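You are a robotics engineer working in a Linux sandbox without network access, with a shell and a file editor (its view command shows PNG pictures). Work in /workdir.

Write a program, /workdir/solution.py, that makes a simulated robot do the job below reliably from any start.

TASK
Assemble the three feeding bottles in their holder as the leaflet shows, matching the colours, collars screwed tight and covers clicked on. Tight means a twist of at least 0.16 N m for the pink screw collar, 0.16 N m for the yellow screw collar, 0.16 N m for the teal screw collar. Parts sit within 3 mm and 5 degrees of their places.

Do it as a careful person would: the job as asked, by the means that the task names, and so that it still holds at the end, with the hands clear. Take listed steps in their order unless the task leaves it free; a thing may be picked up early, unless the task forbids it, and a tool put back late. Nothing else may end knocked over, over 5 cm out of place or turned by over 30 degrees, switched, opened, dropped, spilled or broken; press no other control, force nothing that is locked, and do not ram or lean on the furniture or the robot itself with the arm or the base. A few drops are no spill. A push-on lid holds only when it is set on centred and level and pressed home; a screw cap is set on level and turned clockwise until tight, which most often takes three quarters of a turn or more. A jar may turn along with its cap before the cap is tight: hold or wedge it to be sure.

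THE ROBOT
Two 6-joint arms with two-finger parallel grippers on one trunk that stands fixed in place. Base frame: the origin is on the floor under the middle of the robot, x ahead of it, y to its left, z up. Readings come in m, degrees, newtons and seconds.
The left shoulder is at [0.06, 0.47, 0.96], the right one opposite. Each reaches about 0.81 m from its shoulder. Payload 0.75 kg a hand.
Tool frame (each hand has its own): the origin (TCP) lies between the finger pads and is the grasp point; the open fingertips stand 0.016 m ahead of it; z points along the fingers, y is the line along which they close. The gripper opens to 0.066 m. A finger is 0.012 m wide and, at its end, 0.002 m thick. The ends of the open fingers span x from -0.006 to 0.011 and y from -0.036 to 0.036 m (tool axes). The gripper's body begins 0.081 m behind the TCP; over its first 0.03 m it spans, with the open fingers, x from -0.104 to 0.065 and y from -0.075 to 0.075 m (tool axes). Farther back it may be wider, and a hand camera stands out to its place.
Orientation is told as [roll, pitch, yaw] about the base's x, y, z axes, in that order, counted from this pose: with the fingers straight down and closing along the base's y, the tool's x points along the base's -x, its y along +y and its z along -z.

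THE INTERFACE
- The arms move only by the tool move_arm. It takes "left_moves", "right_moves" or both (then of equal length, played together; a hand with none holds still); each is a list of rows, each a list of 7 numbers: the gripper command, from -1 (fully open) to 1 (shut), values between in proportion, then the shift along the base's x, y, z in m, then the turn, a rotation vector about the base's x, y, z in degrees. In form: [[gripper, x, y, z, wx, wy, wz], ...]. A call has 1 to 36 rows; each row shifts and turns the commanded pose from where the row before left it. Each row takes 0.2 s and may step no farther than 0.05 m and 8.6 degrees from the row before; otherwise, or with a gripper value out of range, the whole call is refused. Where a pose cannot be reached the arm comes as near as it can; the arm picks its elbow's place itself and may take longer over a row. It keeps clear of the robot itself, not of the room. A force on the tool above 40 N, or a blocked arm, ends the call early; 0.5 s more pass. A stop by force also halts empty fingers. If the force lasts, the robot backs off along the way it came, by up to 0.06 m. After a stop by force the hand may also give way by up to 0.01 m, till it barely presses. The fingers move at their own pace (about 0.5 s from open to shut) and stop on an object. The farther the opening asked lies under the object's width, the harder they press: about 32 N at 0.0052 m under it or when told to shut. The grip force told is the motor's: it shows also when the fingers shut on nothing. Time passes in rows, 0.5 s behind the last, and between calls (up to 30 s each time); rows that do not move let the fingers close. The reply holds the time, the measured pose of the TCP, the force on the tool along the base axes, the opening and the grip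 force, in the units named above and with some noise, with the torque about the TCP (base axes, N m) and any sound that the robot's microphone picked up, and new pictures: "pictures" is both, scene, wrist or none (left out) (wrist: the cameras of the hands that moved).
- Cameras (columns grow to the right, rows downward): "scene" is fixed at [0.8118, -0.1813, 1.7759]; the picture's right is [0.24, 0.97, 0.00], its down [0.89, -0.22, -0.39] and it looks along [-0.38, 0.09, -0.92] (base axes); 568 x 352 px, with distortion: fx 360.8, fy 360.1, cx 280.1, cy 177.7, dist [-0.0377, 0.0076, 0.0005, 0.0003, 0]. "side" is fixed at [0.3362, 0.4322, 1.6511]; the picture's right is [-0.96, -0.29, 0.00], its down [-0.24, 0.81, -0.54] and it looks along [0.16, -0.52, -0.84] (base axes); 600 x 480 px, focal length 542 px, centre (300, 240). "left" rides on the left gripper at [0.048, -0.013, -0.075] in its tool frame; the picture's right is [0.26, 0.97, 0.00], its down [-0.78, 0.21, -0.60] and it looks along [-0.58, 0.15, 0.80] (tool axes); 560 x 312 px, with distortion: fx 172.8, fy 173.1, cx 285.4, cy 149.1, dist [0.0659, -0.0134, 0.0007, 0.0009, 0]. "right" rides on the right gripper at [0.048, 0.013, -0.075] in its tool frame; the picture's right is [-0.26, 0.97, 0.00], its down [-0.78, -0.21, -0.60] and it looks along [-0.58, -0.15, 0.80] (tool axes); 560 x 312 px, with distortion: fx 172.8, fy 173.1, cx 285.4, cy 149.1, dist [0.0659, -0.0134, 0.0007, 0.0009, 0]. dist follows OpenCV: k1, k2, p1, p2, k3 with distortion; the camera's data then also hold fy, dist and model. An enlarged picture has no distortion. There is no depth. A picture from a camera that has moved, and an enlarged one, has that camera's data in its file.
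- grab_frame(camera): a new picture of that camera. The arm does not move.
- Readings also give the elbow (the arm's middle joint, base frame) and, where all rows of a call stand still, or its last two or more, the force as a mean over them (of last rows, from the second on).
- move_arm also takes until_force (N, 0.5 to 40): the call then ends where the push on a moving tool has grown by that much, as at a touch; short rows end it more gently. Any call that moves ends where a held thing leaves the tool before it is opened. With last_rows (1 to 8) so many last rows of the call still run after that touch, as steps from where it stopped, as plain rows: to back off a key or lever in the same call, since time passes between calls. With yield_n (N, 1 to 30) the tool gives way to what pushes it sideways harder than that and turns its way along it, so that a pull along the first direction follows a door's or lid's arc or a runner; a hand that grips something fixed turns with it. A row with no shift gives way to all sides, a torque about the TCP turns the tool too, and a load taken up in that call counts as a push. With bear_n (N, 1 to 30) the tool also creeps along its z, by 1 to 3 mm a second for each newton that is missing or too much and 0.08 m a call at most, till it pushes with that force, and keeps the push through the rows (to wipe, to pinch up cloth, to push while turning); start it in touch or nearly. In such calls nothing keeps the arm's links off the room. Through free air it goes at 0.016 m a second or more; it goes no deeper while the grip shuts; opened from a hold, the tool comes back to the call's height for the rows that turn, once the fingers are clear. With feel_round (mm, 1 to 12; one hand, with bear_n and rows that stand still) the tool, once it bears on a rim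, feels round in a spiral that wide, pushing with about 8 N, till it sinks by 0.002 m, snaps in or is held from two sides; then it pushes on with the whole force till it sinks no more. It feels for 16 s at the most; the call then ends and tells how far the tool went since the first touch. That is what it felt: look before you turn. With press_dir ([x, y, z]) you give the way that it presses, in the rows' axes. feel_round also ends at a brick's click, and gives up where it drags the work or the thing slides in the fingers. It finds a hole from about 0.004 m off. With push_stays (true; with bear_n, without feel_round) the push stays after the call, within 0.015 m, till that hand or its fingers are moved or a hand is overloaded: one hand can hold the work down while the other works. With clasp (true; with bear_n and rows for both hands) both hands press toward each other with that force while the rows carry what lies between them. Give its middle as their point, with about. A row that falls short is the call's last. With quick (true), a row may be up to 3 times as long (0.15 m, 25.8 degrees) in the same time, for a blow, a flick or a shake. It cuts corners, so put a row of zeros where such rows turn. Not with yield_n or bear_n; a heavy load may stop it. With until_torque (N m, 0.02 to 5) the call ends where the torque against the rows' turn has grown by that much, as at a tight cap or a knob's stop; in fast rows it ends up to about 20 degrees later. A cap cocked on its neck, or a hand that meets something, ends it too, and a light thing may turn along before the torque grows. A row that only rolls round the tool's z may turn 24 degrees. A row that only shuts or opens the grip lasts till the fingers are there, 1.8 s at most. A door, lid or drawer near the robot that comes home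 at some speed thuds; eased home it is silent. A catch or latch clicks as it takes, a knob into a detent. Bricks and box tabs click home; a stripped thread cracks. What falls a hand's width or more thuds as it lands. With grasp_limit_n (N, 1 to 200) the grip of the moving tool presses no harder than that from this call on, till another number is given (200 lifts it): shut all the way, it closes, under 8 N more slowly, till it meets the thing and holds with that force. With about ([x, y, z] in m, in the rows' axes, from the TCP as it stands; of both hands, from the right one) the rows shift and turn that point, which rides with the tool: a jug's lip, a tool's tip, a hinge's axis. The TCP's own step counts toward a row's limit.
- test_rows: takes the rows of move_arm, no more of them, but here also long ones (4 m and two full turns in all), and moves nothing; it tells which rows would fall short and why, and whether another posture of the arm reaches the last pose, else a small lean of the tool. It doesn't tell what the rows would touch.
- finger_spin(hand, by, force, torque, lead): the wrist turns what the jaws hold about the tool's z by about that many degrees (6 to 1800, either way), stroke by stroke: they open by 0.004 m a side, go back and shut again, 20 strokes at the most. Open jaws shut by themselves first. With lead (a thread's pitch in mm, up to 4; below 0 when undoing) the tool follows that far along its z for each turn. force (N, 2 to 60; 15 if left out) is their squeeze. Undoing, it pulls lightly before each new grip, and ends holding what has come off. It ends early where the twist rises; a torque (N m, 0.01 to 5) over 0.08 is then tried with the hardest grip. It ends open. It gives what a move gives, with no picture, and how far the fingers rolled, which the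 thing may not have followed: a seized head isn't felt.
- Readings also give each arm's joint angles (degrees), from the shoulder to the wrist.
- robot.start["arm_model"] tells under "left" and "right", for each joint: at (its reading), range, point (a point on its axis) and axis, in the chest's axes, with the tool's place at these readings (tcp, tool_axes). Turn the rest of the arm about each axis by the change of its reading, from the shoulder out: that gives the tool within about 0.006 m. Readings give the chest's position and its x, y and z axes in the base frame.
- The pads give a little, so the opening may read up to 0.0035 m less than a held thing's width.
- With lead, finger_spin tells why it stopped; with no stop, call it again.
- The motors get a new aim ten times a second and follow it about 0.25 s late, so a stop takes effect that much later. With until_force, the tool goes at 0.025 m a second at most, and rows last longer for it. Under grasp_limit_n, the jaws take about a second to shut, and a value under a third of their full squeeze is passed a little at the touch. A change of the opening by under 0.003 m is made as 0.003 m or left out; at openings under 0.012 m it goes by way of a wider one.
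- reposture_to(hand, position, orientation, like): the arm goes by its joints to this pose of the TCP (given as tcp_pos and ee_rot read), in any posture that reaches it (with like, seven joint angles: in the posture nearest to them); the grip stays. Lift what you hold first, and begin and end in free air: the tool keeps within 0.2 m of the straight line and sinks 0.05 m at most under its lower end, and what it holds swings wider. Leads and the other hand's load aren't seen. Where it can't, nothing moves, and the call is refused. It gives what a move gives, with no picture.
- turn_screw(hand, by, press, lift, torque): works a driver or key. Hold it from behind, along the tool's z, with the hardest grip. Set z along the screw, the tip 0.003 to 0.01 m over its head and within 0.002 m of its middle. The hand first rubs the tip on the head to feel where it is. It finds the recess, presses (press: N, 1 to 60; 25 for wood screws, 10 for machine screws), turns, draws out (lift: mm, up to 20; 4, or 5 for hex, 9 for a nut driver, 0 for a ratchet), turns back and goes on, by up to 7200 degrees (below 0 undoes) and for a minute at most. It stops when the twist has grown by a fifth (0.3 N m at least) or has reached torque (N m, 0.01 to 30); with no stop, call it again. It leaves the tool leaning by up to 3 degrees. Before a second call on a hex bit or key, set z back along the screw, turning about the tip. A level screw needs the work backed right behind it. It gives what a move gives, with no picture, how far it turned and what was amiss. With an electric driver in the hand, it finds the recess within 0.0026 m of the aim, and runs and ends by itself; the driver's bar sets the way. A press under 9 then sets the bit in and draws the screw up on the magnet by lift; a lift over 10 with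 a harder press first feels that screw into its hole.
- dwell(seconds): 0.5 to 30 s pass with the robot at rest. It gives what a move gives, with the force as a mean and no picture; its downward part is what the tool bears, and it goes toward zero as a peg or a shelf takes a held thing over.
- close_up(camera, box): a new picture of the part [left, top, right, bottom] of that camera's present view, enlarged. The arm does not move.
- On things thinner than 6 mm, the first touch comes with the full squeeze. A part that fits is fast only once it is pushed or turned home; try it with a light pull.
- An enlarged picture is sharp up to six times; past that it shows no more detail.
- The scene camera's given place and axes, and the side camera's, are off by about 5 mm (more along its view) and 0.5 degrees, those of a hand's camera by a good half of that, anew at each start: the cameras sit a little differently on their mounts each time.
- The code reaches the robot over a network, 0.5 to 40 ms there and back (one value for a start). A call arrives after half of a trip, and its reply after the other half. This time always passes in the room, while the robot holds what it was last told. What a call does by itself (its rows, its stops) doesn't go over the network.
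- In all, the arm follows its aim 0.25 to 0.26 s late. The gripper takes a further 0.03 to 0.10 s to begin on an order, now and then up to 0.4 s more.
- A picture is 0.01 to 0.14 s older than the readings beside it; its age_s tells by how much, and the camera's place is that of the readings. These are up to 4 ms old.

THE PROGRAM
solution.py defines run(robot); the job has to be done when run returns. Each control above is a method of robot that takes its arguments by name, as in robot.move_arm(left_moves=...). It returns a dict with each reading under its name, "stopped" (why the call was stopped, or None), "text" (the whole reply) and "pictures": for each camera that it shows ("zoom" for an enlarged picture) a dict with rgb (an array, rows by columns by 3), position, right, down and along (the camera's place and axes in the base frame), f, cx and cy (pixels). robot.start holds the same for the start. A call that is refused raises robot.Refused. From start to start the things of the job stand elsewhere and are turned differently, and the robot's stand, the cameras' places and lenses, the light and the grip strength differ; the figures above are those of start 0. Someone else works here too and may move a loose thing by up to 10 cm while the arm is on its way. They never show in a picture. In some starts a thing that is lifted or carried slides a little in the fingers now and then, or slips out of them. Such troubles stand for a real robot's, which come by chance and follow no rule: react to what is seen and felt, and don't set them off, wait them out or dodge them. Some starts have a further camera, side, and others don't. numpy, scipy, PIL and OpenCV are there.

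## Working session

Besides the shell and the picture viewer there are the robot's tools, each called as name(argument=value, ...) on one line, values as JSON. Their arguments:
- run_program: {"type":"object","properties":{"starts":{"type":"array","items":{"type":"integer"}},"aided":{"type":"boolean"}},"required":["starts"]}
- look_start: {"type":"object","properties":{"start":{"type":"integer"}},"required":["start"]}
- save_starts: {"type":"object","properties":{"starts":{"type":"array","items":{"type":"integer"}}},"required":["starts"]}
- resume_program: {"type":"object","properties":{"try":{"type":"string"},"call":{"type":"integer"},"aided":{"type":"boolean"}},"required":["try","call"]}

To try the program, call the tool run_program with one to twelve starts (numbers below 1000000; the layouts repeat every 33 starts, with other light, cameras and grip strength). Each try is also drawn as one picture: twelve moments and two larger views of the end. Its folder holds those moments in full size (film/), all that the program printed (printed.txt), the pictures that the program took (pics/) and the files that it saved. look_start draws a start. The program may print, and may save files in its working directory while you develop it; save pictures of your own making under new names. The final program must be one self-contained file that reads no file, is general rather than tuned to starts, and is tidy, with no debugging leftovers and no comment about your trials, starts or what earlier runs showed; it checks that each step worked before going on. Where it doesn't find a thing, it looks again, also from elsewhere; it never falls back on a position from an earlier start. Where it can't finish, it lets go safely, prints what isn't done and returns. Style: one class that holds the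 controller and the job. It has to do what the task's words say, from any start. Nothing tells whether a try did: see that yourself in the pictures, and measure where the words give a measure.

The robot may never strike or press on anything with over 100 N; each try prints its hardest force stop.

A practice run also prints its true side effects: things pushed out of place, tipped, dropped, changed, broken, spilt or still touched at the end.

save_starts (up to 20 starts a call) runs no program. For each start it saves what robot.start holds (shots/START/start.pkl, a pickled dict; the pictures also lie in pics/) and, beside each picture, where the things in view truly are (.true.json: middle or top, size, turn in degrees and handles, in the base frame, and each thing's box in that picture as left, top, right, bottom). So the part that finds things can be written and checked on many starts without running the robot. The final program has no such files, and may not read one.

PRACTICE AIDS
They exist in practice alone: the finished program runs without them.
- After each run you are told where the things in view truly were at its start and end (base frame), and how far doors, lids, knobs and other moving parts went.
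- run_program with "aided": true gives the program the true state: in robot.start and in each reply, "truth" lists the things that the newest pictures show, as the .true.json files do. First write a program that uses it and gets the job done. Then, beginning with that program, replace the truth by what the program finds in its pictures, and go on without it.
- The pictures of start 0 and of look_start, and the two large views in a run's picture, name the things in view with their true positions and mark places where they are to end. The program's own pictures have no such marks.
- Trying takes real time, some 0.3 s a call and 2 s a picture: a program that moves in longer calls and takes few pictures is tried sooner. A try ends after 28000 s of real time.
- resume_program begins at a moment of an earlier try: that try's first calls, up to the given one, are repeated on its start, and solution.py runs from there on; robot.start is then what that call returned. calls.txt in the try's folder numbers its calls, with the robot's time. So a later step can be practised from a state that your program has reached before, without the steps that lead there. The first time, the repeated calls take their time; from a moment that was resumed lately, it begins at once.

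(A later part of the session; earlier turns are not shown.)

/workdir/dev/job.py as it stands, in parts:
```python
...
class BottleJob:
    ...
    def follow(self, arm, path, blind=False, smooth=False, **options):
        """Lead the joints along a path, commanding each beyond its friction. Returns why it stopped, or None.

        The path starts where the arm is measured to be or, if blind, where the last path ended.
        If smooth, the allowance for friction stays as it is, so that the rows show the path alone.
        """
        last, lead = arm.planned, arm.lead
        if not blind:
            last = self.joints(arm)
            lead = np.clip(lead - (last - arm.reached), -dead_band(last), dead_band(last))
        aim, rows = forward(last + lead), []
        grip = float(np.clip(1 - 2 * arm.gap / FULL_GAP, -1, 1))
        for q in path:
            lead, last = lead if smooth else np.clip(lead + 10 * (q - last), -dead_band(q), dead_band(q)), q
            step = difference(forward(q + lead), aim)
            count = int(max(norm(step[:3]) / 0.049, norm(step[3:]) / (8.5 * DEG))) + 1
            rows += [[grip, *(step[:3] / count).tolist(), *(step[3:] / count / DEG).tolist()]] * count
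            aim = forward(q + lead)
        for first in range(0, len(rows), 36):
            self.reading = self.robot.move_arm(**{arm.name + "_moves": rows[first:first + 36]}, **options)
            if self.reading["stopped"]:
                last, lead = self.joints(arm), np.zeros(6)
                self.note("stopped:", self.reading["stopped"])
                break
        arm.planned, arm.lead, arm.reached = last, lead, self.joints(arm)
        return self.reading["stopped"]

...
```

```bash
cd /workdir; awk '$1>=536 && $1<=575' runs/019_start49/calls.log | sed 's/  */ /g; s/\[ /[/g; s/ \]/]/g; s/| left joints allow.*//; s/left joints allow.*//; s/move_arm //' | cut -c1-230; grep leaning runs/019_start49/log.txt | sed 's/  */ /g' | cut -c1-120
```

```text
536 l 1 g1.00 [0. 0. 0. 0. 0. 0.] {'grasp_limit_n': 200} t 717.7 [453.6 8.7 877.] [0.0, -18.2, 5.9] F [8.3 -11.6 0.1] M [0.11 0.11 0.05] gap 46.3 31.1 
537 l 2 g1.00 [-15. 4.9 -51.1 2.9 5.6 0.5] {} t 718.6 [452.4 9.5 876.5] [-0.7, -16.9, 6.5] F [6.6 -6.6 20.] M [0.28 -0.22 0.02] gap 46.3 30.8 
538 l 15 g1.00 [17.6 13. 1.9 -5.9 2.9 -106.3] {} t 722.2 [462.7 16.2 878.2] [-3.6, -18.1, -98.7] F [-5. 3.6 14.3] M [-0.27 -0.5 0.19] gap 46.3 30.9 
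540 l 2 g1.00 [4. -16.8 54.8 -6.4 -2.4 0.4] {} t 723.3 [463. 11.3 889.5] [-3.9, -20.2, -98.8] F [-5. 5.1 -2.3] M [0.13 -0.09 0.] gap 46.3 31.0 
541 l 1 g-0.67 [0. 0. 0. 0. 0. 0.] {} t 724.7 [462.9 11.2 889.2] [-3.9, -20.2, -98.7] F [-3. 2.9 -1.3] M [-0.03 -0.02 0.03] gap 55.3 0.0 
542 l 1 g-0.73 [0. 0. 0. 0. 0. 0.] {} t 725.8 [463. 11.3 888.7] [-3.9, -20.2, -98.7] F [7.4 -6.3 1.2] M [0.08 0.09 -0.05] gap 58.3 0.0 
543 l 1 g-0.73 [-0. 0. -0. 0. 0. -0.] {} t 726.5 [463. 11.3 888.5] [-3.9, -20.2, -98.7] F [5.8 -5.8 1.] M [0.05 0.13 -0.05] gap 58.3 0.1 
544 l 10 g-0.67 [-9. 3.4 24.3 6.5 -0.9 45.1] {} t 729.4 [455.6 11.7 907.9] [-0.8, -13.5, -54.6] F [10.1 -11. 0.3] M [0.09 0.13 -0.05] gap 55.3 0.1 
545 l 4 g-0.67 [-1. 1.2 -60.9 1.2 2.2 0.2] {} t 730.7 [454.1 11.1 873.5] [-1.4, -13.5, -54.1] F [2.3 -2.1 2.] M [0.13 0.07 0.] gap 55.3 0.1 
546 l 1 g-0.67 [3.5 -2.9 9.7 -0.9 -0.7 -0.2] {} t 731.5 [454.1 9.5 875.2] [-1.8, -13.9, -54.0] F [-7. 6.6 0.1] M [-0.01 -0.06 0.03] gap 55.3 0.0 
548 l 1 g-0.67 [3.4 1.4 -0.5 0.4 -0.4 -0.2] {} t 732.4 [456.7 10.2 876.7] [-1.5, -14.1, -54.5] F [-7.8 7.7 -1.] M [-0.12 -0.06 0.03] gap 55.3 0.1 
549 l 1 g1.00 [0. 0. 0. 0. 0. 0.] {'grasp_limit_n': 200} t 733.8 [458. 11. 876.9] [-1.3, -14.1, -54.6] F [-0.2 0.2 0.5] M [0.14 0.06 -0.03] gap 46.4 31.0 
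550 l 5 g1.00 [6.5 26. 14.1 -6.1 -1.4 0.3] {} t 735.4 [455.8 26.4 878.3] [-4.7, -19.0, -53.3] F [4.6 -12.1 0.8] M [-0.1 0.32 -0.02] gap 46.3 30.4 
551 l 18 g1.00 [4.5 1.5 0. 0.1 -3.9 -35.3] {'until_torque': 0.25} t 742.0 [464.1 34.3 891.2] [-0.9, -21.6, -89.8] F [-8.8 4.4 -0.7] M [-0.15 0.04 0.01] gap 46.3 30.6 
553 l 5 g1.00 [-9.4 -28.4 -13.4 5.5 2.2 -0.3] {} t 743.5 [466. 14.5 880.6] [-2.6, -16.1, -89.3] F [-8.7 10. 1.] M [0.07 -0.1 0.01] gap 46.3 30.3 
554 l 1 g-0.67 [0. 0. 0. 0. 0. 0.] {} t 745.6 [466.1 14.3 880.5] [-2.6, -16.1, -89.3] F [1.7 -2.2 0.5] M [0.08 0.1 -0.03] gap 55.3 0.5 
555 l 1 g-0.67 [-5.2 -6.7 27.2 -1. -2.8 0.1] {} t 746.4 [456.6 5.2 882.2] [-1.6, -15.5, -89.7] F [9.4 -10.3 0.4] M [0.04 0.16 -0.06] gap 55.3 0.0 
556 l 5 g-0.67 [0.5 4.8 -4.9 0.8 0.8 35.5] {} t 748.4 [457.2 11. 878.8] [-0.2, -13.9, -54.5] F [6.3 -6.3 -0.8] M [-0.1 -0.03 -0.02] gap 55.3 0.0 
558 l 1 g-0.67 [-1.6 0.3 -0.6 -0.6 1.3 -0.] {} t 749.2 [454.2 9.2 878.9] [-1.3, -13.9, -54.3] F [4.7 -5.2 -0.7] M [-0.06 -0.07 0.06] gap 55.3 0.1 
559 l 1 g-0.67 [1.8 0.3 -0.2 -0.3 -0.1 0.] {} t 750.0 [455.4 10.2 879.] [-1.4, -13.9, -54.3] F [5.6 -6.7 -0.5] M [0.15 0.08 -0.02] gap 55.3 0.0 
560 l 1 g1.00 [0. 0. 0. 0. 0. 0.] {'grasp_limit_n': 200} t 751.4 [456.2 10.6 879.3] [-1.5, -14.1, -54.3] F [9.2 -8.9 -0.7] M [0.04 0.12 -0.03] gap 47.3 31.3 
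561 l 5 g1.00 [4.6 28.5 -13.9 -4.3 0.3 0.3] {} t 753.0 [454. 25.1 881.6] [-4.9, -19.3, -53.5] F [7.1 -15. 3.2] M [-0.11 0.14 -0.1] gap 47.2 31.0 
562 l 18 g1.00 [4.2 1.6 0. 0.1 -3.9 -35.3] {'until_torque': 0.25} t 756.1 [453.5 29.8 883.9] [-4.6, -19.9, -64.0] F [3.5 -3.4 -1.5] M [0.21 0.08 -0.04] gap 46.4 28.1 stopped in row 7 (left hand): the torque grew by the amount aske
564 l 5 g1.00 [1.7 -18.4 -18.4 7.2 0.7 -0.3] {} t 757.8 [457.5 11.9 879.9] [-1.7, -14.5, -63.9] F [-5.7 8.6 5.3] M [-0.09 0.05 0.05] gap 46.4 27.6 
565 l 1 g-0.67 [0. 0. 0. 0. 0. 0.] {} t 759.6 [457.8 11.6 879.8] [-1.7, -14.5, -63.9] F [2.6 -2.8 1.] M [0.11 0.16 0.] gap 55.4 0.1 
566 l 1 g-0.67 [-3.4 -1. -3.5 0.2 0.4 -1.2] {} t 760.3 [454.2 11.1 871.2] [-1.9, -13.6, -65.2] F [-3.7 5.6 1.1] M [-0.03 -0.17 0.01] gap 55.4 0.0 
567 l 2 g-0.67 [5.1 -4. 37.6 -2.5 -2.8 11.2] {} t 761.2 [456.7 8.5 881.2] [-1.1, -14.2, -55.0] F [6.4 -6.6 -0.6] M [0.07 0.12 -0.04] gap 55.4 0.1 
569 l 1 g-0.67 [1.8 2.8 -2. -0.3 0.5 0.8] {} t 762.2 [457.5 9.1 881.6] [-1.5, -14.5, -54.0] F [8.5 -9.5 0.2] M [0.16 0.05 -0.03] gap 55.4 0.3 
570 l 1 g-0.67 [-1. 4.2 -18.6 1.8 1.1 -0.4] {} t 762.9 [455.9 12. 875.8] [-1.4, -13.8, -53.9] F [4.8 -6.6 1.9] M [0.05 0.02 -0.01] gap 55.4 0.0 
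571 l 1 g1.00 [0. 0. 0. 0. 0. 0.] {'grasp_limit_n': 200} t 764.3 [455.7 12.3 875.3] [-1.4, -13.7, -54.2] F [7. -9.1 2.8] M [0. 0.08 -0.01] gap 46.8 31.6 
572 l 5 g1.00 [5.1 25.2 1.4 -5.4 -0.6 0.2] {} t 765.9 [453.8 26.3 876.4] [-4.8, -18.5, -53.0] F [5.9 -13.7 2.3] M [-0.13 0.19 0.04] gap 46.8 30.7 
573 l 18 g1.00 [5.2 3. -0.2 0.1 -3.9 -35.3] {'until_torque': 0.25} t 767.5 [454. 29. 877.2] [-5.1, -19.1, -57.1] F [2.4 -4.1 0.3] M [0.14 0.19 -0.01] gap 46.8 30.7 stopped in row 4 (left hand): the torque grew by the amount asked;
575 l 5 g1.00 [0.5 -15.6 -15.8 7.4 0.7 -0.3] {} t 769.0 [456.7 13.4 875.1] [-1.6, -14.2, -58.0] F [-7.3 6.3 3.9] M [-0.14 0.06 0.] gap 46.8 31.5 
 377 507 leaning [-0.1 -0.89 -0.313 -0.641 -0.62 0.419] [4.9, 6.3, 14.9]
 388 522 leaning [ 0.6 -1.5 -0.9 -0.5 -0.6 0. ] [6.8, 7.1, 17.8]
 399 536 leaning [ 1. -1.5 -0.7 -0.5 -0.7 0.3] [5.7, 6.8, 17.5]
 410 551 leaning [ 1.1 -1.9 -0.6 -0.5 -0.5 0.1] [6.5, 6.6, 18.1]
 421 566 leaning [ 0.5 -1.4 -0.5 -0.3 -0.3 0.4] [0.2, 3.4, 18.4]
 432 581 leaning [ 0.3 -1.6 -0.4 -0.5 -0.4 0.3] [5.6, 6.0, 18.8]
 446 600 leaning [-2.8 -2.2 0.4 -1.1 -0.5 1.2] [5.1, 11.3, 2.4]
 456 612 leaning [-1.1 -2.5 -1.2 -1.4 -0.2 0.5] [3.6, 9.6, 1.2]
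 471 634 leaning [-0.659 0.169 -0.277 -0.663 0.94 0.417] [3.8, 0.1, 16.8]
 482 647 leaning [-1. 1. 0.1 -0.4 1.1 0.6] [5.7, -4.2, 18.8]
 493 661 leaning [-1.3 0.6 -0.5 -0.6 0.9 0.2] [8.7, -8.1, 21.5]
 504 676 leaning [-1.8 0.2 -0.6 -0.7 0.9 0.4] [8.9, -8.9, 18.8]
 515 690 leaning [-0.4 1.2 -0.5 -0.2 0.9 0.6] [7.8, -5.3, 19.1]
 526 704 leaning [-1.4 1.1 -0.6 -0.7 0.9 0.6] [8.7, -8.4, 18.8]
 537 719 leaning [-1.1 0.9 -0.6 -0.8 1.2 0.4] [6.6, -6.6, 20.0]
 550 735 leaning [-2.3 1.4 -0.1 1.2 -0.2 0.1] [4.6, -12.1, 0.8]
 561 753 leaning [-2.4 0.3 0.8 1. -0.4 -0.4] [7.1, -15.0, 3.2]
 572 766 leaning [-2. 0.4 -0.3 1.3 -0.2 0.1] [5.9, -13.7, 2.3]
 586 783 leaning [-1.3 0.2 -4.3 -0.6 1.1 0.4] [1.9, 0.1, 16.2]
 597 798 leaning [-2.4 1.8 -1. -0.1 0.8 0.3] [5.0, -4.1, 18.6]
 608 813 leaning [-1.8 0.8 -0.7 -0.4 1. 0.4] [2.6, -1.9, 17.1]
 619 827 leaning [-0.874 0.574 -0.164 -0.606 0.763 0.213] [4.4, -1.4, 18.4]
 630 842 leaning [-1.8 1.3 -0.9 -0.4 0.8 0.4] [3.2, -0.7, 17.7]
 641 856 leaning [-1.2 1. -0.6 -0.4 0.9 0.4] [1.5, 0.5, 18.7]
 655 876 leaning [-2.7 0.3 0.3 0.1 0.3 0.7] [6.3, -10.7, -0.2]
 666 892 leaning [-3.7 0.3 -1. 0.4 0.5 0.3] [5.4, -13.3, 2.3]
 677 905 leaning [-1.7 0.2 2.2 0.1 0.7 0.7] [5.2, -11.2, 0.9]
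```

```bash
cd /workdir; grep -n "bear_n" -B1 -A3 runs/014_start49/calls.log | sed 's/  */ /g; s/\[ /[/g; s/ \]/]/g; s/right joints allow[^|]*//; s/move_arm //' | cut -c1-420 | head -24; ls runs/018_start49 runs/018_start49/ck; cat runs/018_start49/log.txt | sed 's/  */ /g' | cut -c1-170 | head -50
```

```text
9-383 r 1 g1.00 [0. 0. 0. 0. 0. 0.] {'grasp_limit_n': 200} t 514.4 [459.2 -80. 883.] [1.3, -17.4, 108.5] F [-2.6 -3. 2.5] M [0.1 -0.04 -0.04] gap 46.3 30.4 
10:384 r 34 g1.00 [1.4 2.7 -1.1 1.4 -5.9 -120.8] {'bear_n': 10, 'press_dir': [0, 0, -1], 'until_torque': 0.25} t 515.7 [460. -78.4 882.8] [1.0, -17.8, 108.3] F [0.5 -0.1 5.5] M [-0.15 0.21 0.01] gap 46.3 31.1 stopped in row 4 (right hand): the torque grew by the amount asked; the commanded pose is now the measured one | stopped in row 4 (right hand): the torque grew by the amount asked; the commanded pose is now the 
11-386 r 1 g-0.82 [0. 0. 0. 0. 0. 0.] {} t 517.1 [460.2 -78.2 882.8] [0.9, -17.9, 108.3] F [3.2 2.9 0.5] M [-0.09 0.11 0.02] gap 60.1 0.1 
12-387 r 30 g-0.82 [-3.3 1.6 -10.7 1.2 -4.5 -120.6] {} t 523.7 [456.7 -78.4 877.9] [-5.1, -21.0, -9.8] F [-6.6 -7.7 -0.9] M [0.14 -0.01 0.09] gap 60.1 0.0 
13-388 r 19 g-0.82 [2.2 -2.7 0.9 2.6 5. 120.4] {} t 528.0 [458. -78.9 877.9] [6.0, -17.5, 106.2] F [-9. -6.6 -0.8] M [0.04 -0.14 -0.03] gap 60.1 0.0 
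--
17-393 r 1 g1.00 [0. 0. 0. 0. 0. 0.] {'grasp_limit_n': 200} t 532.1 [459. -79. 878.7] [1.9, -17.5, 108.3] F [0.5 0.8 1.] M [-0.07 0.1 0.01] gap 46.3 31.2 
18:394 r 34 g1.00 [1.4 3.5 -2.3 1.2 -5.9 -120.8] {'bear_n': 20, 'press_dir': [0, 0, -1], 'until_torque': 0.25} t 534.5 [460.9 -76.5 877.4] [0.8, -18.6, 108.0] F [0.9 0.3 6.2] M [-0.17 0.1 0.01] gap 46.3 30.7 stopped in row 5 (right hand): the torque grew by the amount asked; the commanded pose is now the measured one | stopped in row 5 (right hand): the torque grew by the amount asked; the commanded pose is now the m
19-396 r 1 g-0.82 [0. 0. 0. 0. 0. 0.] {} t 535.8 [461.2 -76.4 877.4] [0.7, -18.7, 108.0] F [3.8 2.4 0.5] M [-0.09 0.14 0.03] gap 60.3 0.1 
20-397 r 30 g-0.82 [-3.3 0.8 -5.7 0.6 -3.7 -120.2] {} t 542.4 [458.2 -76.9 877.1] [-5.0, -21.0, -10.0] F [-5.2 -7.7 -0.6] M [0.09 -0.05 0.06] gap 60.3 0.0 
21-398 r 19 g-0.82 [1.6 -3. 1.3 2.5 5. 120.6] {} t 546.7 [458.2 -77.7 877.5] [6.2, -17.3, 106.2] F [-8.9 -6.8 -1.1] M [0.01 -0.14 -0.04] gap 60.3 0.0 
--
25-403 r 1 g1.00 [0. 0. 0. 0. 0. 0.] {'grasp_limit_n': 200} t 550.5 [458.7 -80.3 877.8] [2.1, -17.3, 108.3] F [-2. -1.3 -0.2] M [-0.03 0.09 0.02] gap 46.3 31.0 
26:404 r 34 g1.00 [1.9 6.2 -1.9 1.4 -5.8 -120.8] {'bear_n': 20, 'press_dir': [0, 0, -1], 'until_torque': 0.25} t 559.7 [474.6 -71.2 866.9] [-4.0, -23.9, 1.9] F [3.1 4.6 5.6] M [-0.29 0.24 -0.05] gap 44.8 30.4 stopped in row 33 (right hand): the torque grew by the amount asked; the commanded pose is now the measured one | stopped in row 33 (right hand): the torque grew by the amount asked; the commanded pose is now th
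27-406 r 1 g-0.82 [0. 0. 0. 0. 0. 0.] {} t 560.9 [474.4 -70. 865.8] [-3.6, -23.8, 1.9] F [3.1 4.8 0.7] M [-0.17 0.02 -0.03] gap 59.8 0.1 
28-407 r 4 g-0.82 [-15.2 -2.9 31.4 3.8 1.5 -12.5] {} t 562.2 [459. -77.4 881.] [-1.8, -21.8, -11.4] F [-1.2 -0.8 -3.8] M [0.1 -0.08 0.04] gap 59.8 0.0 
29-408 r 19 g-0.82 [-0.9 -6.5 -29.1 -2.6 7.8 120.9] {} t 566.5 [457.8 -80.3 874.8] [5.4, -17.4, 106.7] F [-8.6 -6.6 -0.9] M [0.02 -0.14 -0.08] gap 59.8 0.2 
--
32-412 r 1 g1.00 [0. 0. 0. 0. 0. 0.] {'grasp_limit_n': 200} t 569.5 [460.4 -79.7 881.4] [1.5, -17.3, 108.5] F [5.1 3.9 0.3] M [0.02 -0.03 -0.02] gap 46.6 30.9 
33:413 r 34 g1.00 [-0.4 4.2 -17.7 0.4 -4.5 -120.8] {'bear_n': 20, 'press_dir': [0, 0, -1], 'until_torque': 0.25} t 578.8 [472. -72.9 881.9] [-2.1, -24.3, -10.2] F [-7.6 -11.7 23.8] M [-0.14 -0.07 0.16] gap 46.3 30.2 
34-415 r 1 g-0.82 [0. 0. 0. 0. 0. 0.] {} t 579.9 [462.2 -74.3 845.6] [-4.6, -21.5, -10.3] F [0.6 -0.7 2.7] M [0.03 -0.06 0.04] gap 60.3 0.2 
35-416 r 6 g-0.82 [-5.3 -2.8 36.5 2.6 -0.1 -0.2] {} t 581.7 [453.3 -76.4 859.1] [-4.1, -20.0, -10.8] F [6.6 7.9 -1.5] M [0.11 -0.15 0.04] gap 60.3 0.0 
36-417 r 19 g-0.82 [6.1 -3.8 -2.3 -0.4 5.3 121.1] {} t 586.0 [459.7 -80.8 874.2] [5.3, -17.5, 106.7] F [-8.8 -6.7 -0.7] M [0.02 -0.1 -0.03] gap 60.3 0.1 
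--
runs/018_start49:
calls.log
calls.txt
ck
film
film.png
log.txt
pics
printed.txt
solution.py
v

runs/018_start49/ck:
 376 630 lean 1.4 e d-1.9 r-1.6 z-0.6 tilt 0.9/0.2 F d-0.8 r5.9 z2.3 Mf -0.20 tw -0.01 g46.8 
 377 630 lean 2.8 e d-2.1 r-2.2 z-0.6 tilt 0.8/0.1 F d-2.4 r9.6 z1.2 Mf -0.29 tw 0.08 g46.8 
 378 631 lean 4.2 e d-2.6 r-2.0 z-0.7 tilt 0.7/0.0 F d-3.2 r12.0 z1.0 Mf -0.31 tw 0.09 g46.8 
 379 632 lean 5.6 e d-3.3 r-2.0 z-0.8 tilt 0.6/0.1 F d-3.2 r8.5 z1.4 Mf -0.21 tw -0.00 g46.8 
 381 632 lean 7.0 e d-2.5 r-1.4 z-0.4 tilt 0.4/-0.1 F d-5.6 r9.3 z1.7 Mf -0.46 tw 0.02 g46.8 y-42 t7 REL 75 H[0]
 383 633 a 90 e d-1.1 r-1.3 z-0.3 tilt 0.9/0.2 F d-5.1 r12.1 z1.5 Mf -0.39 tw 0.06 g46.8 y-43 t8 REL 66 H[0]
 385 634 a 80 e d-1.0 r-1.0 z-0.3 tilt 0.9/0.4 F d-5.3 r11.3 z2.5 Mf -0.33 tw 0.09 g46.8 y-46 t8 REL 59 H[0]
 387 635 a 70 e d-0.3 r-2.1 z-0.2 tilt 1.2/0.5 F d-5.2 r11.7 z1.2 Mf -0.34 tw 0.20 g47.0 y-47 t9 REL 51 H[0]
 389 636 a 60 e d-0.0 r-2.6 z-0.4 tilt 1.2/0.9 F d-5.2 r9.6 z2.3 Mf -0.33 tw 0.25 g47.0 y-49 t9 REL 43 H[1]
 391 637 a 50 e d1.4 r-3.2 z0.1 tilt 1.5/1.2 F d-5.5 r8.1 z2.7 Mf -0.46 tw 0.44 g47.0 y-50 t9 REL 34 H[1]
 393 638 a 40 e d2.5 r-4.4 z0.2 tilt 1.2/1.6 F d-7.2 r-2.8 z9.6 Mf -0.93 tw 0.38 g46.4 y-52 t10 REL 34 H[3]
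 395 639 a 30 e d3.2 r-4.5 z-0.0 tilt 1.8/2.3 F d-7.7 r-7.1 z10.7 Mf -1.12 tw 0.81 g46.4 y-55 t11 REL 34 H[4]
 397 640 a 20 e d2.2 r-4.1 z-0.6 tilt 0.5/2.1 F d-6.7 r-6.1 z10.8 Mf -0.80 tw 0.16 g46.4 y-68 t11 REL 35 H[2]
 399 641 a 10 e d4.7 r-4.7 z-0.6 tilt 1.0/3.1 F d-7.0 r-8.2 z11.5 Mf -1.11 tw 0.67 g46.8 y-72 t13 REL 34 H[4]
 401 642 unloaded e d5.0 r-1.1 z-0.5 tilt 1.6/2.0 F d3.0 r10.4 z-1.5 Mf 0.26 tw -0.05 g46.6 y-73 t5 REL 34 H[0]
 409 653 lean 1.6 e d-0.8 r-1.7 z-0.4 tilt 0.7/0.3 F d-2.4 r9.0 z1.0 Mf -0.30 tw 0.03 g46.8 
 410 654 lean 3.2 e d-1.5 r-2.3 z-0.3 tilt 0.5/0.0 F d-4.7 r10.7 z1.6 Mf -0.38 tw 0.04 g46.8 
 411 654 lean 4.8 e d0.9 r-1.6 z0.1 tilt 0.6/-0.1 F d-6.1 r7.9 z1.0 Mf -0.42 tw 0.12 g46.6 
 412 655 lean 6.4 e d1.1 r-1.2 z0.2 tilt -0.1/-0.1 F d-7.7 r11.3 z0.8 Mf -0.62 tw 0.22 g46.6 
 414 656 lean 8.0 e d4.7 r-1.2 z1.9 tilt -0.5/-0.3 F d-9.0 r11.4 z2.4 Mf -0.78 tw 0.26 g46.8 y-72 t12 REL 35 H[4]
 416 657 a 90 e d10.8 r-0.8 z2.6 tilt -0.4/0.1 F d-5.9 r11.5 z2.8 Mf -0.50 tw 0.29 g47.2 y-73 t13 REL 35 H[6]
 418 658 a 80 e d13.6 r-0.9 z2.9 tilt -0.1/0.0 F d-6.1 r11.0 z3.8 Mf -0.47 tw 0.61 g47.0 y-75 t14 REL 35 H[7]
 420 659 a 70 e d15.6 r-1.2 z3.4 tilt 0.2/0.2 F d-3.5 r11.6 z2.0 Mf -0.09 tw 0.57 g47.3 y-77 t14 REL 34 H[8]
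 422 660 a 60 e d15.3 r-1.5 z4.1 tilt 0.2/0.4 F d-4.1 r9.2 z4.3 Mf -0.19 tw 0.37 g46.6 y-80 t15 REL 35 H[8]
 424 660 a 50 e d13.9 r-2.1 z4.2 tilt 0.2/0.7 F d-5.5 r9.8 z4.8 Mf -0.36 tw 0.36 g46.3 y-86 t15 REL 34 H[9]
 426 661 a 40 e d13.0 r-2.8 z3.3 tilt 0.3/0.8 F d-7.2 r-7.6 z12.5 Mf -0.76 tw 0.38 g46.1 y-97 t17 REL 34 H[8]
 428 663 a 30 e d13.4 r-2.4 z3.3 tilt 0.2/1.2 F d-7.3 r-4.2 z13.5 Mf -0.78 tw 0.26 g42.7 y-97 t20 REL 34 H[10]
 429 664 stopped: stopped in row 2 (right hand): the held thing left the tool; the commanded pose is now the measured one
 430 664 a 20 e d23.5 r-3.6 z-2.9 tilt -1.2/1.8 F d1.7 r8.0 z0.6 Mf 0.19 tw -0.07 g0.0 y-97 t33 REL 30 H[23]
 432 665 a 10 e d27.4 r-8.0 z-10.2 tilt -3.0/1.4 F d-2.5 r-5.6 z2.7 Mf -0.41 tw 0.02 g0.0 y-97 t39 REL 28 H[29]
 434 666 unloaded e d-0.5 r1.7 z3.9 tilt 0.8/-0.4 F d1.1 r11.0 z-0.8 Mf 0.21 tw -0.11 g0.0 y-96 t20 REL 33 H[10]
 442 677 lean 2.0 e d0.1 r-2.7 z-1.9 tilt 0.7/0.7 F d-0.5 r9.6 z1.9 Mf -0.07 tw 0.03 g46.6 
 443 678 lean 4.0 e d0.8 r-2.2 z-2.2 tilt 0.6/0.7 F d-2.8 r6.5 z1.2 Mf -0.23 tw 0.03 g46.6 
 444 679 lean 6.0 e d6.2 r-1.2 z-2.0 tilt -0.2/0.4 F d-3.3 r9.7 z1.0 Mf -0.31 tw 0.02 g46.6 
 445 680 lean 8.0 e d5.1 r-1.4 z-2.1 tilt -0.4/0.6 F d-6.4 r5.7 z1.2 Mf -0.66 tw 0.04 g46.6 
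 447 680 lean 10.0 e d4.5 r-1.9 z-2.0 tilt -0.8/0.6 F d-9.0 r1.5 z1.4 Mf -0.90 tw 0.12 g46.6 y-98 t14 REL 35 H[4]
 449 682 a 90 e d10.6 r-1.9 z-1.0 tilt -0.3/0.6 F d-6.7 r8.3 z3.8 Mf -0.69 tw 0.43 g47.2 y-99 t16 REL 35 H[6]
 451 682 a 80 e d13.6 r-1.8 z-1.7 tilt -0.5/0.7 F d-4.7 r9.8 z2.3 Mf -0.48 tw 0.23 g46.6 y-102 t16 REL 35 H[7]
 453 684 a 70 e d16.5 r-2.7 z-2.7 tilt -0.1/1.3 F d-4.7 r7.7 z1.5 Mf -0.44 tw 0.50 g46.4 y-108 t16 REL 35 H[7]
 455 684 a 60 e d19.0 r-3.5 z-2.8 tilt -0.1/1.6 F d-3.4 r7.3 z4.0 Mf -0.36 tw 0.59 g46.4 y-115 t16 REL 34 H[7]
 457 685 a 50 e d21.5 r-3.6 z-2.4 tilt -0.4/1.7 F d-1.8 r5.3 z4.2 Mf -0.22 tw 0.49 g46.6 y-124 t16 REL 34 H[7]
 459 686 a 40 e d20.6 r-2.8 z-2.6 tilt -0.1/1.8 F d-4.6 r-6.3 z9.0 Mf -0.57 tw 0.37 g46.4 y-128 t15 REL 34 H[6]
 461 687 a 30 e d18.5 r-2.4 z-2.8 tilt 0.1/2.2 F d-5.7 r-5.7 z10.7 Mf -0.57 tw 0.43 g45.7 y-129 t15 REL 34 H[6]
 463 689 a 20 e d15.4 r-2.4 z-4.1 tilt -0.5/2.4 F d-5.2 r-3.4 z10.8 Mf -0.49 tw 0.11 g42.5 y-127 t15 REL 34 H[6]
 465 690 a 10 e d14.7 r-2.7 z-3.0 tilt -0.7/2.5 F d-7.3 r-4.9 z12.3 Mf -0.80 tw 0.09 g39.2 y-126 t17 REL 34 H[8]
 466 692 stopped: stopped in row 4 (right hand): the held thing left the tool; the commanded pose is now the measured one
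 467 692 unloaded e d0.8 r2.0 z-0.2 tilt 1.5/1.7 F d-0.2 r6.4 z0.4 Mf -0.05 tw -0.10 g0.0 y-134 t6 REL 34 H[6]
 468 694 end real 508 cpu 3
```

```bash
cd /workdir; grep -h "heard" runs/0*/calls.log | sed 's/.*heard/heard/' | cut -d'|' -f1 | sort | uniq -c; grep -n "=====" runs/012_start49/log.txt | cut -c1-70; 
```

```text
      1 heard: snap
      2 heard: snap 
      1 heard: thud
      1 heard: thud, thud
18:  43    83  ===== calibrated real 114 cpu 27
30:  57   106  ===== lined bottle real 141 cpu 28
36:  63   111  ===== bottle pink real 152 cpu 28
48:  77   130  ===== lined bottle real 179 cpu 29
54:  83   136  ===== bottle yellow real 197 cpu 30
66:  98   156  ===== lined bottle real 226 cpu 30
72: 105   163  ===== bottle teal real 244 cpu 31
84: 121   189  ===== lined tube real 278 cpu 31
90: 126   193  ===== tube pink real 286 cpu 31
108: 157   237  ===== lined tube real 356 cpu 34
114: 162   241  ===== tube yellow real 365 cpu 34
126: 176   265  ===== lined tube real 398 cpu 34
132: 181   269  ===== tube teal real 410 cpu 35
146: 201   298  ===== lined teat real 454 cpu 36
153: 208   302  ===== lined teat real 466 cpu 36
159: 213   307  ===== teat pink real 481 cpu 37
187: 263   379  ===== lined teat real 618 cpu 40
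193: 268   384  ===== teat yellow real 633 cpu 40
207: 288   413  ===== lined teat real 686 cpu 42
214: 297   419  ===== lined teat real 712 cpu 42
221: 303   424  ===== lined teat real 728 cpu 43
227: 308   429  ===== teat teal real 752 cpu 43
239: 324   449  ===== lined collar real 810 cpu 44
245: 329   454  ===== collar pink real 832 cpu 44
257: 345   472  ===== lined collar real 877 cpu 45
263: 350   477  ===== collar yellow real 898 cpu 45
275: 364   494  ===== lined collar real 931 cpu 46
281: 369   498  ===== collar teal real 947 cpu 46
293: 388   520  ===== lined cover real 1002 cpu 47
300: 394   523  ===== lined cover real 1017 cpu 47
306: 399   528  ===== cover pink real 1037 cpu 47
318: 415   548  ===== lined cover real 1080 cpu 48
324: 420   553  ===== cover yellow real 1094 cpu 48
336: 436   572  ===== lined cover real 1126 cpu 49
342: 441   576  ===== cover teal real 1135 cpu 49
```

```bash
cd /workdir; for r in 012_start49 012_start41; do echo $r; awk '/===== tube teal/{f=1} /===== teat teal/{f=0} f' runs/$r/log.txt | grep -v "stack\|=====\|seat cost" | sed 's/  */ /g; s/\[ /[/g; s/ \]/]/g' | cut -c1-135 | head -62; done
```

```text
012_start49
 181 269 plan right 0.553 True
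 184 280 locate teat d [-0.6 0.7 0.6 -3.2 4.9 -0.] 0.52 0.98 at [126.9 -348.1 16.4] tilt 0.4
 184 280 plan right 0.316 True
 186 281 locate teat d [0.3 -0.2 0. -0.5 0.5 -0.] 0.47 0.94 at [127.3 -348.3 16.4] tilt 0.4
 188 283 locate teat d [0.4 0.4 -0.8 0.2 -0.1 -0.] 0.34 0.98 at [127.6 -347.8 15.6] tilt 0.1
 190 286 gripped 32.200 7.000 [-0. 0.2 -1.2]
 193 288 inspect teat d [0.9 1.1 1. -2.9 3.8 -0.] 0.88 0.72 in hand [-2.4 -0.4 9.1] axis [-0.697 -0.034 -0.717]
 195 293 inspect teat d [0.6 0.4 0.2 3.7 -2.8 0.1] 0.86 0.94 in hand [-2.9 -0.8 9.4] axis [-0.641 -0.005 -0.768]
 197 294 inspect teat d [-0. -0.3 -0.2 -1. 1.5 0.] 0.84 0.94 in hand [-2.6 -0.9 9.3] axis [-0.659 -0.026 -0.752]
 201 298 lined [-0.4 -0.6 -2.1 -1.2 1.2 1.1]
 203 299 inspect teat d [0.1 0.5 0.1 -0.5 -0.7 -0.] 0.86 0.94 in hand [-3. -0.9 9.6] axis [-0.663 -0.012 -0.749]
 203 299 down [2.4 1.1 8.6 0.1 -1. 0.2] [9.5, 10.4, 0.2]
 206 301 inspect teat d [-0. 0.2 0. 0.1 -0.5 -0.] 0.86 0.97 in hand [-3.2 -0.8 9.7] axis [-0.66 -0.004 -0.751]
 208 302 lined [0.131 -0.19 0.118 0.06 -0.079 -0.127]
 210 304 inspect teat d [0.5 0.6 -6.2 -11.6 3.1 0.1] 0.84 0.76 in hand [0.4 -1.1 14.7] axis [-0.801 -0.003 -0.598]
 210 304 down [-0.1 -2.8 -4.7 -10.9 3. -0.4] [0.9, 0.4, 4.7]
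 213 307 seated teat d [-0.4 -0.7 0.5 0.5 -0.3 -0.] 0.64 0.94 at [23.3 79.8 118.8] tilt 0.1
 213 307 plan right 0.156 True
 215 311 locate teat d [-1.2 -0.6 1.1 -0.6 0.7 -0.] 0.54 0.89 at [107.2 -161. 15.6] tilt 1.0
 217 312 locate teat d [0.2 0. -0.7 0.2 -0. -0.] 0.60 0.96 at [107.3 -161. 15.] tilt 0.8
 220 316 gripped 27.200 8.900 [0.421 0.656 -0.264]
 223 318 inspect teat d [1.2 -0.1 -1.1 14.4 -11.9 -0.] 0.88 0.74 in hand [0.6 -1.1 10.7] axis [-0.033 0.051 -0.998]
 223 318 aside 0.051 [0.334 -0.096 0.749] [0. 0. 1.]
 228 329 plan right 0.333 True
 230 333 locate teat d [-1. -0.4 1.3 -1.2 -0.1 -0.] 0.62 0.93 at [-137.7 -187.1 16.3] tilt 1.4
 232 334 locate teat d [-0.2 -0.1 -1.2 0.4 -0. 0.] 0.59 0.97 at [-137.9 -187.2 15.1] tilt 1.0
 236 339 gripped 29.300 4.600 [2.1 -0.4 0.1]
 239 341 inspect teat d [1.7 1.6 -0.4 32.8 8.3 0.4] 0.98 0.62 in hand [-1.6 -0.3 11.3] axis [0.145 0.081 -0.986]
 239 341 aside 0.149 [0.314 -0.016 0.749] [0. 0. 1.]
 245 352 plan left 0.051 True
 248 364 locate teat d [-4.3 -2.6 1. 0.4 0.2 0.] 0.59 0.93 at [-109.3 -102.6 15.] tilt 0.5
 248 364 plan left 0.051 True
 250 366 locate teat d [0.2 0.3 0.3 0.2 0.2 0.] 0.57 0.98 at [-109.1 -102.3 15.3] tilt 0.8
 252 367 locate teat d [-0.5 -0.5 -1.8 -0.1 -0.1 -0.] 0.60 0.98 at [-109.6 -102.9 13.5] tilt 0.7
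 255 371 gripped 27.900 2.200 [1.3 -1.6 0.6]
 258 374 inspect teat d [0.8 -0.5 0.3 2.6 0. -0.] 0.88 0.77 in hand [1.2 -0.1 9.7] axis [-0.464 -0.021 -0.886]
 260 377 inspect teat d [-0.7 0.1 0.6 -1.8 0.8 0.] 0.83 0.97 in hand [1.5 -0.6 9.] axis [-0.448 0.009 -0.894]
 262 378 inspect teat d [0.1 -0. -0.2 0.7 0.4 0.] 0.83 0.97 in hand [1.5 -0.5 9.2] axis [-0.461 0.007 -0.887]
 263 379 lined [0.2 -0.2 -1.9 0.5 0.4 -0.]
 265 381 inspect teat d [-1. 0.2 0.4 7.2 4.6 -0.] 0.88 0.80 in hand [1.9 -1.2 8.4] axis [-0.588 -0.006 -0.809]
 265 381 down [-2.5 2.6 1.3 7.3 4.8 -0.1] [2.3, -2.2, 2.0]
 268 384 seated teat d [-0.4 0.9 1.5 0.4 0.6 0.] 0.57 0.97 at [23.1 1.1 119.6] tilt 0.8
 268 384 plan right 0.162 True
 271 395 locate teat d [-3.8 -4.5 1.7 -0.6 0. 0.] 0.62 0.95 at [-128.8 -24.5 15.7] tilt 0.6
 271 395 plan right 0.159 True
 273 397 locate teat d [0.3 0.3 0.7 -0.5 -0.1 0.] 0.62 0.94 at [-128.5 -24.2 16.4] tilt 1.1
 275 398 locate teat d [-0. -0.3 -1.4 0.3 0.1 -0.] 0.61 0.98 at [-128.5 -24.5 15.1] tilt 0.8
 277 402 gripped 25.700 0.400 [0.598 0.928 0.373]
 280 404 inspect teat d [0.8 3.1 -0.4 -3.6 0.7 0.] 0.88 0.84 in hand [-1.6 -0.8 11.5] axis [-0.475 -0.029 -0.88]
 282 409 inspect teat d [-0.6 -0.7 0.9 0.2 -1.7 0.] 0.83 0.96 in hand [-1.2 -0.9 10.3] axis [-0.454 -0.01 -0.891]
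 284 410 inspect teat d [-0.4 -0.3 0.2 -1. 1.8 0.] 0.81 0.95 in hand [-0.8 -0.8 9.9] axis [-0.485 -0.019 -0.874]
 288 413 lined [-1.3 -0.3 -3.4 -1.2 1.1 -0.4]
 290 414 inspect teat d [0.2 0.3 -0.5 -5.2 -0.4 -0.1] 0.83 0.92 in hand [-0.9 -0.8 10.5] axis [-0.535 0.05 -0.843]
 290 414 down [2.1 0.8 7.3 -4.6 -1.2 0.1] [2.3, 2.5, 11.9]
 293 416 inspect teat d [0.6 0.2 -0.4 5.2 -1.7 0.] 0.88 0.95 in hand [-1.2 -1.1 11.2] axis [-0.462 0.007 -0.887]
 297 419 lined [-0.338 0.728 -0.347 0.06 0.073 0.056]
 299 421 inspect teat d [-0.3 -0.2 0.2 -1. -0.1 -0.] 0.86 0.96 in hand [-0.9 -1. 10.8] axis [-0.471 0.021 -0.882]
 299 421 down [1.3 1. 5.9 -0.7 -0.5 -0.1] [0.5, 1.0, 4.3]
 302 423 inspect teat d [-0.9 -0.6 0.9 0.6 0.6 0.] 0.84 0.91 in hand [-0.4 -0.7 9.5] axis [-0.472 0.005 -0.882]
 303 424 lined [-0.1 -0.2 1.6 0.4 0.4 0.2]
 305 425 inspect teat d [-0.5 -0.3 0.1 0.3 6.5 -0.] 0.89 0.80 in hand [0. -0.6 9.2] axis [-0.537 -0.077 -0.84]
 305 425 down [-1.3 -0. 0.1 0.1 5.9 0.1] [1.5, 0.9, 3.6]
012_start41
 198 275 plan right 1.017 True
 201 286 locate teat d [0.4 -1. 1.5 1. 0.8 -0.] 0.56 0.95 at [-148.3 -224. 15.5] tilt 0.6
 203 287 locate teat d [-0. 0.1 -0.1 -0. -0.2 -0.] 0.45 0.98 at [-148.3 -223.9 15.4] tilt 0.4
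 205 290 gripped 29.100 6.400 [-0.9 -0.1 -1.9]
 208 292 inspect teat d [2.9 -3.2 0.3 3. 3.7 0.] 0.88 0.92 in hand [-5.3 -0.8 10.9] axis [-0.635 -0.016 -0.772]
 210 298 inspect teat d [0.3 0.3 -0. 0.3 -2.3 0.] 0.88 0.94 in hand [-5.6 -1. 11.2] axis [-0.616 0.017 -0.788]
 212 299 inspect teat d [0. 0.1 -0.2 -1.3 0.3 -0.] 0.88 0.93 in hand [-5.5 -1. 11.4] axis [-0.634 0.023 -0.773]
 216 302 lined [0.9 -1.3 -2.2 -1.1 0.8 0.5]
 218 304 inspect teat d [0.2 0.4 0. 1.8 -0.7 -0.] 0.90 0.95 in hand [-5.9 -1. 11.6] axis [-0.608 0.018 -0.794]
 218 304 down [1.2 0.2 5.8 2.3 -0.6 -0.5] [7.7, 7.6, 1.7]
 221 306 inspect teat d [1.2 1.5 -1.5 -1. 1.1 -0.] 0.90 0.93 in hand [-6.5 -1.3 13.9] axis [-0.628 0.01 -0.778]
 225 309 lined [-0.1 0.7 1.6 0.5 -0.4 -0.2]
 227 310 inspect teat d [0.6 0.8 0.8 10.4 -1.2 0.1] 0.95 0.88 in hand [-7.8 -1.4 14.] axis [-0.488 -0.063 -0.87]
 227 310 down [0.9 2.6 3.7 11. -1.7 0.] [0.8, 1.7, 5.7]
 230 313 seated teat d [-0.1 -0.1 0.3 0.3 0.3 -0.] 0.60 0.96 at [22.6 81.1 118.7] tilt 0.3
 230 313 plan right 0.234 True
 232 316 locate teat d [0.4 0.1 2.5 -0.8 0.4 -0.] 0.52 0.94 at [-60.9 -155.6 16.6] tilt 1.5
 234 318 locate teat d [0.5 -0.4 -0.4 0.6 -0.1 0.] 0.49 0.96 at [-60.4 -156.1 16.2] tilt 1.0
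 238 322 gripped 27.900 2.200 [1.6 -0.2 -0.1]
 241 325 inspect teat d [2.4 0. -1.6 30.9 -4. 0.2] 0.91 0.74 in hand [0.5 -0.9 11.5] axis [0.102 0.074 -0.992]
 241 325 aside 0.175 [0.369 -0.064 0.745] [0. 0. 1.]
 248 336 plan right 0.114 True
 250 340 locate teat d [0.9 1.9 3.3 -1.1 3.3 -0.] 0.36 0.92 at [143.3 -348.5 18.1] tilt 2.6
 252 341 locate teat d [0.2 -0.2 -0. 0.9 -1.5 -0.] 0.19 0.96 at [143.6 -348.7 18.] tilt 0.9
 265 346 survey 8 of 8 pcov:t1/q0.87 ycov:t0/q0.75 pcol:t1/q0.79 tcov:t1/q0.70 tcol:t0/q0.73 ycol:t0/q0.68 tea:t1/q0.49 tea:t0/q0.43
 265 346 plan right 0.113 True
 267 354 locate teat d [1.1 1.5 3.1 -1.4 3.3 -0.] 0.33 0.96 at [143.4 -348.8 18.] tilt 2.8
 269 356 locate teat d [0. 0.1 -0.1 1.2 -1.8 -0.] 0.19 0.96 at [143.4 -348.8 17.9] tilt 0.6
 282 360 survey 8 of 8 pcov:t1/q0.87 ycov:t0/q0.75 pcol:t1/q0.79 tcov:t1/q0.70 tcol:t0/q0.74 ycol:t0/q0.66 tea:t1/q0.49 tea:t0/q0.44
 282 360 plan right 0.108 True
 284 369 locate teat d [1. 1.9 3. -0.8 2.7 -0.] 0.32 0.97 at [143.4 -348.6 18.] tilt 2.3
 286 370 locate teat d [0.3 -0.1 -0.2 0.4 -0.8 0.] 0.20 0.96 at [143.8 -348.6 17.8] tilt 1.4
 299 374 survey 8 of 8 pcov:t1/q0.87 ycov:t0/q0.75 pcol:t1/q0.79 tcov:t1/q0.71 tcol:t0/q0.73 ycol:t0/q0.67 tea:t1/q0.49 tea:t0/q0.45
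 299 374 plan right 0.110 True
 301 384 locate teat d [0.9 1.6 3.5 0. 1.1 -0.] 0.33 0.96 at [143.3 -348.9 18.4] tilt 0.4
 303 385 locate teat d [0. 0. -0.2 0.1 0.4 -0.] 0.18 0.95 at [143.3 -348.9 18.2] tilt 0.7
 316 389 survey 8 of 8 pcov:t1/q0.87 ycov:t0/q0.75 pcol:t0/q0.79 tcov:t1/q0.71 tcol:t0/q0.73 ycol:t0/q0.68 tea:t1/q0.49 tea:t0/q0.44
 316 389 plan right 0.114 True
 318 398 locate teat d [0.8 1.6 3.5 -0.1 1.3 -0.] 0.33 0.97 at [143.2 -348.9 18.4] tilt 0.3
 320 400 locate teat d [0.3 -0.3 -0.3 0. 0.3 -0.] 0.19 0.95 at [143.5 -349.2 18.1] tilt 0.6
 333 404 survey 8 of 8 pcov:t1/q0.88 ycov:t0/q0.75 pcol:t0/q0.79 tcov:t1/q0.70 tcol:t0/q0.73 ycol:t0/q0.68 tea:t1/q0.50 tea:t0/q0.43
Traceback (most recent call last):
 File "/workdir/dev/devjob.py", line 76, in main
 try: f(j)
 ~^^^
 File "solution.py", line 3, in <lambda>
 def run(robot): main(robot,lambda j:j.work())
 ~~~~~~^^
 File "/workdir/dev/job.py", line 1581, in work
 self.fit(kind, colour)
 ~~~~~~~~^^^^^^^^^^^^^^
 File "/workdir/dev/job.py", line 1567, in fit
 raise RuntimeError(f"the {kind} of the {colour} bottle does not get into its place")
RuntimeError: the teat of the yellow bottle does not get into its place
 333 404 end real 637 cpu 70
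```

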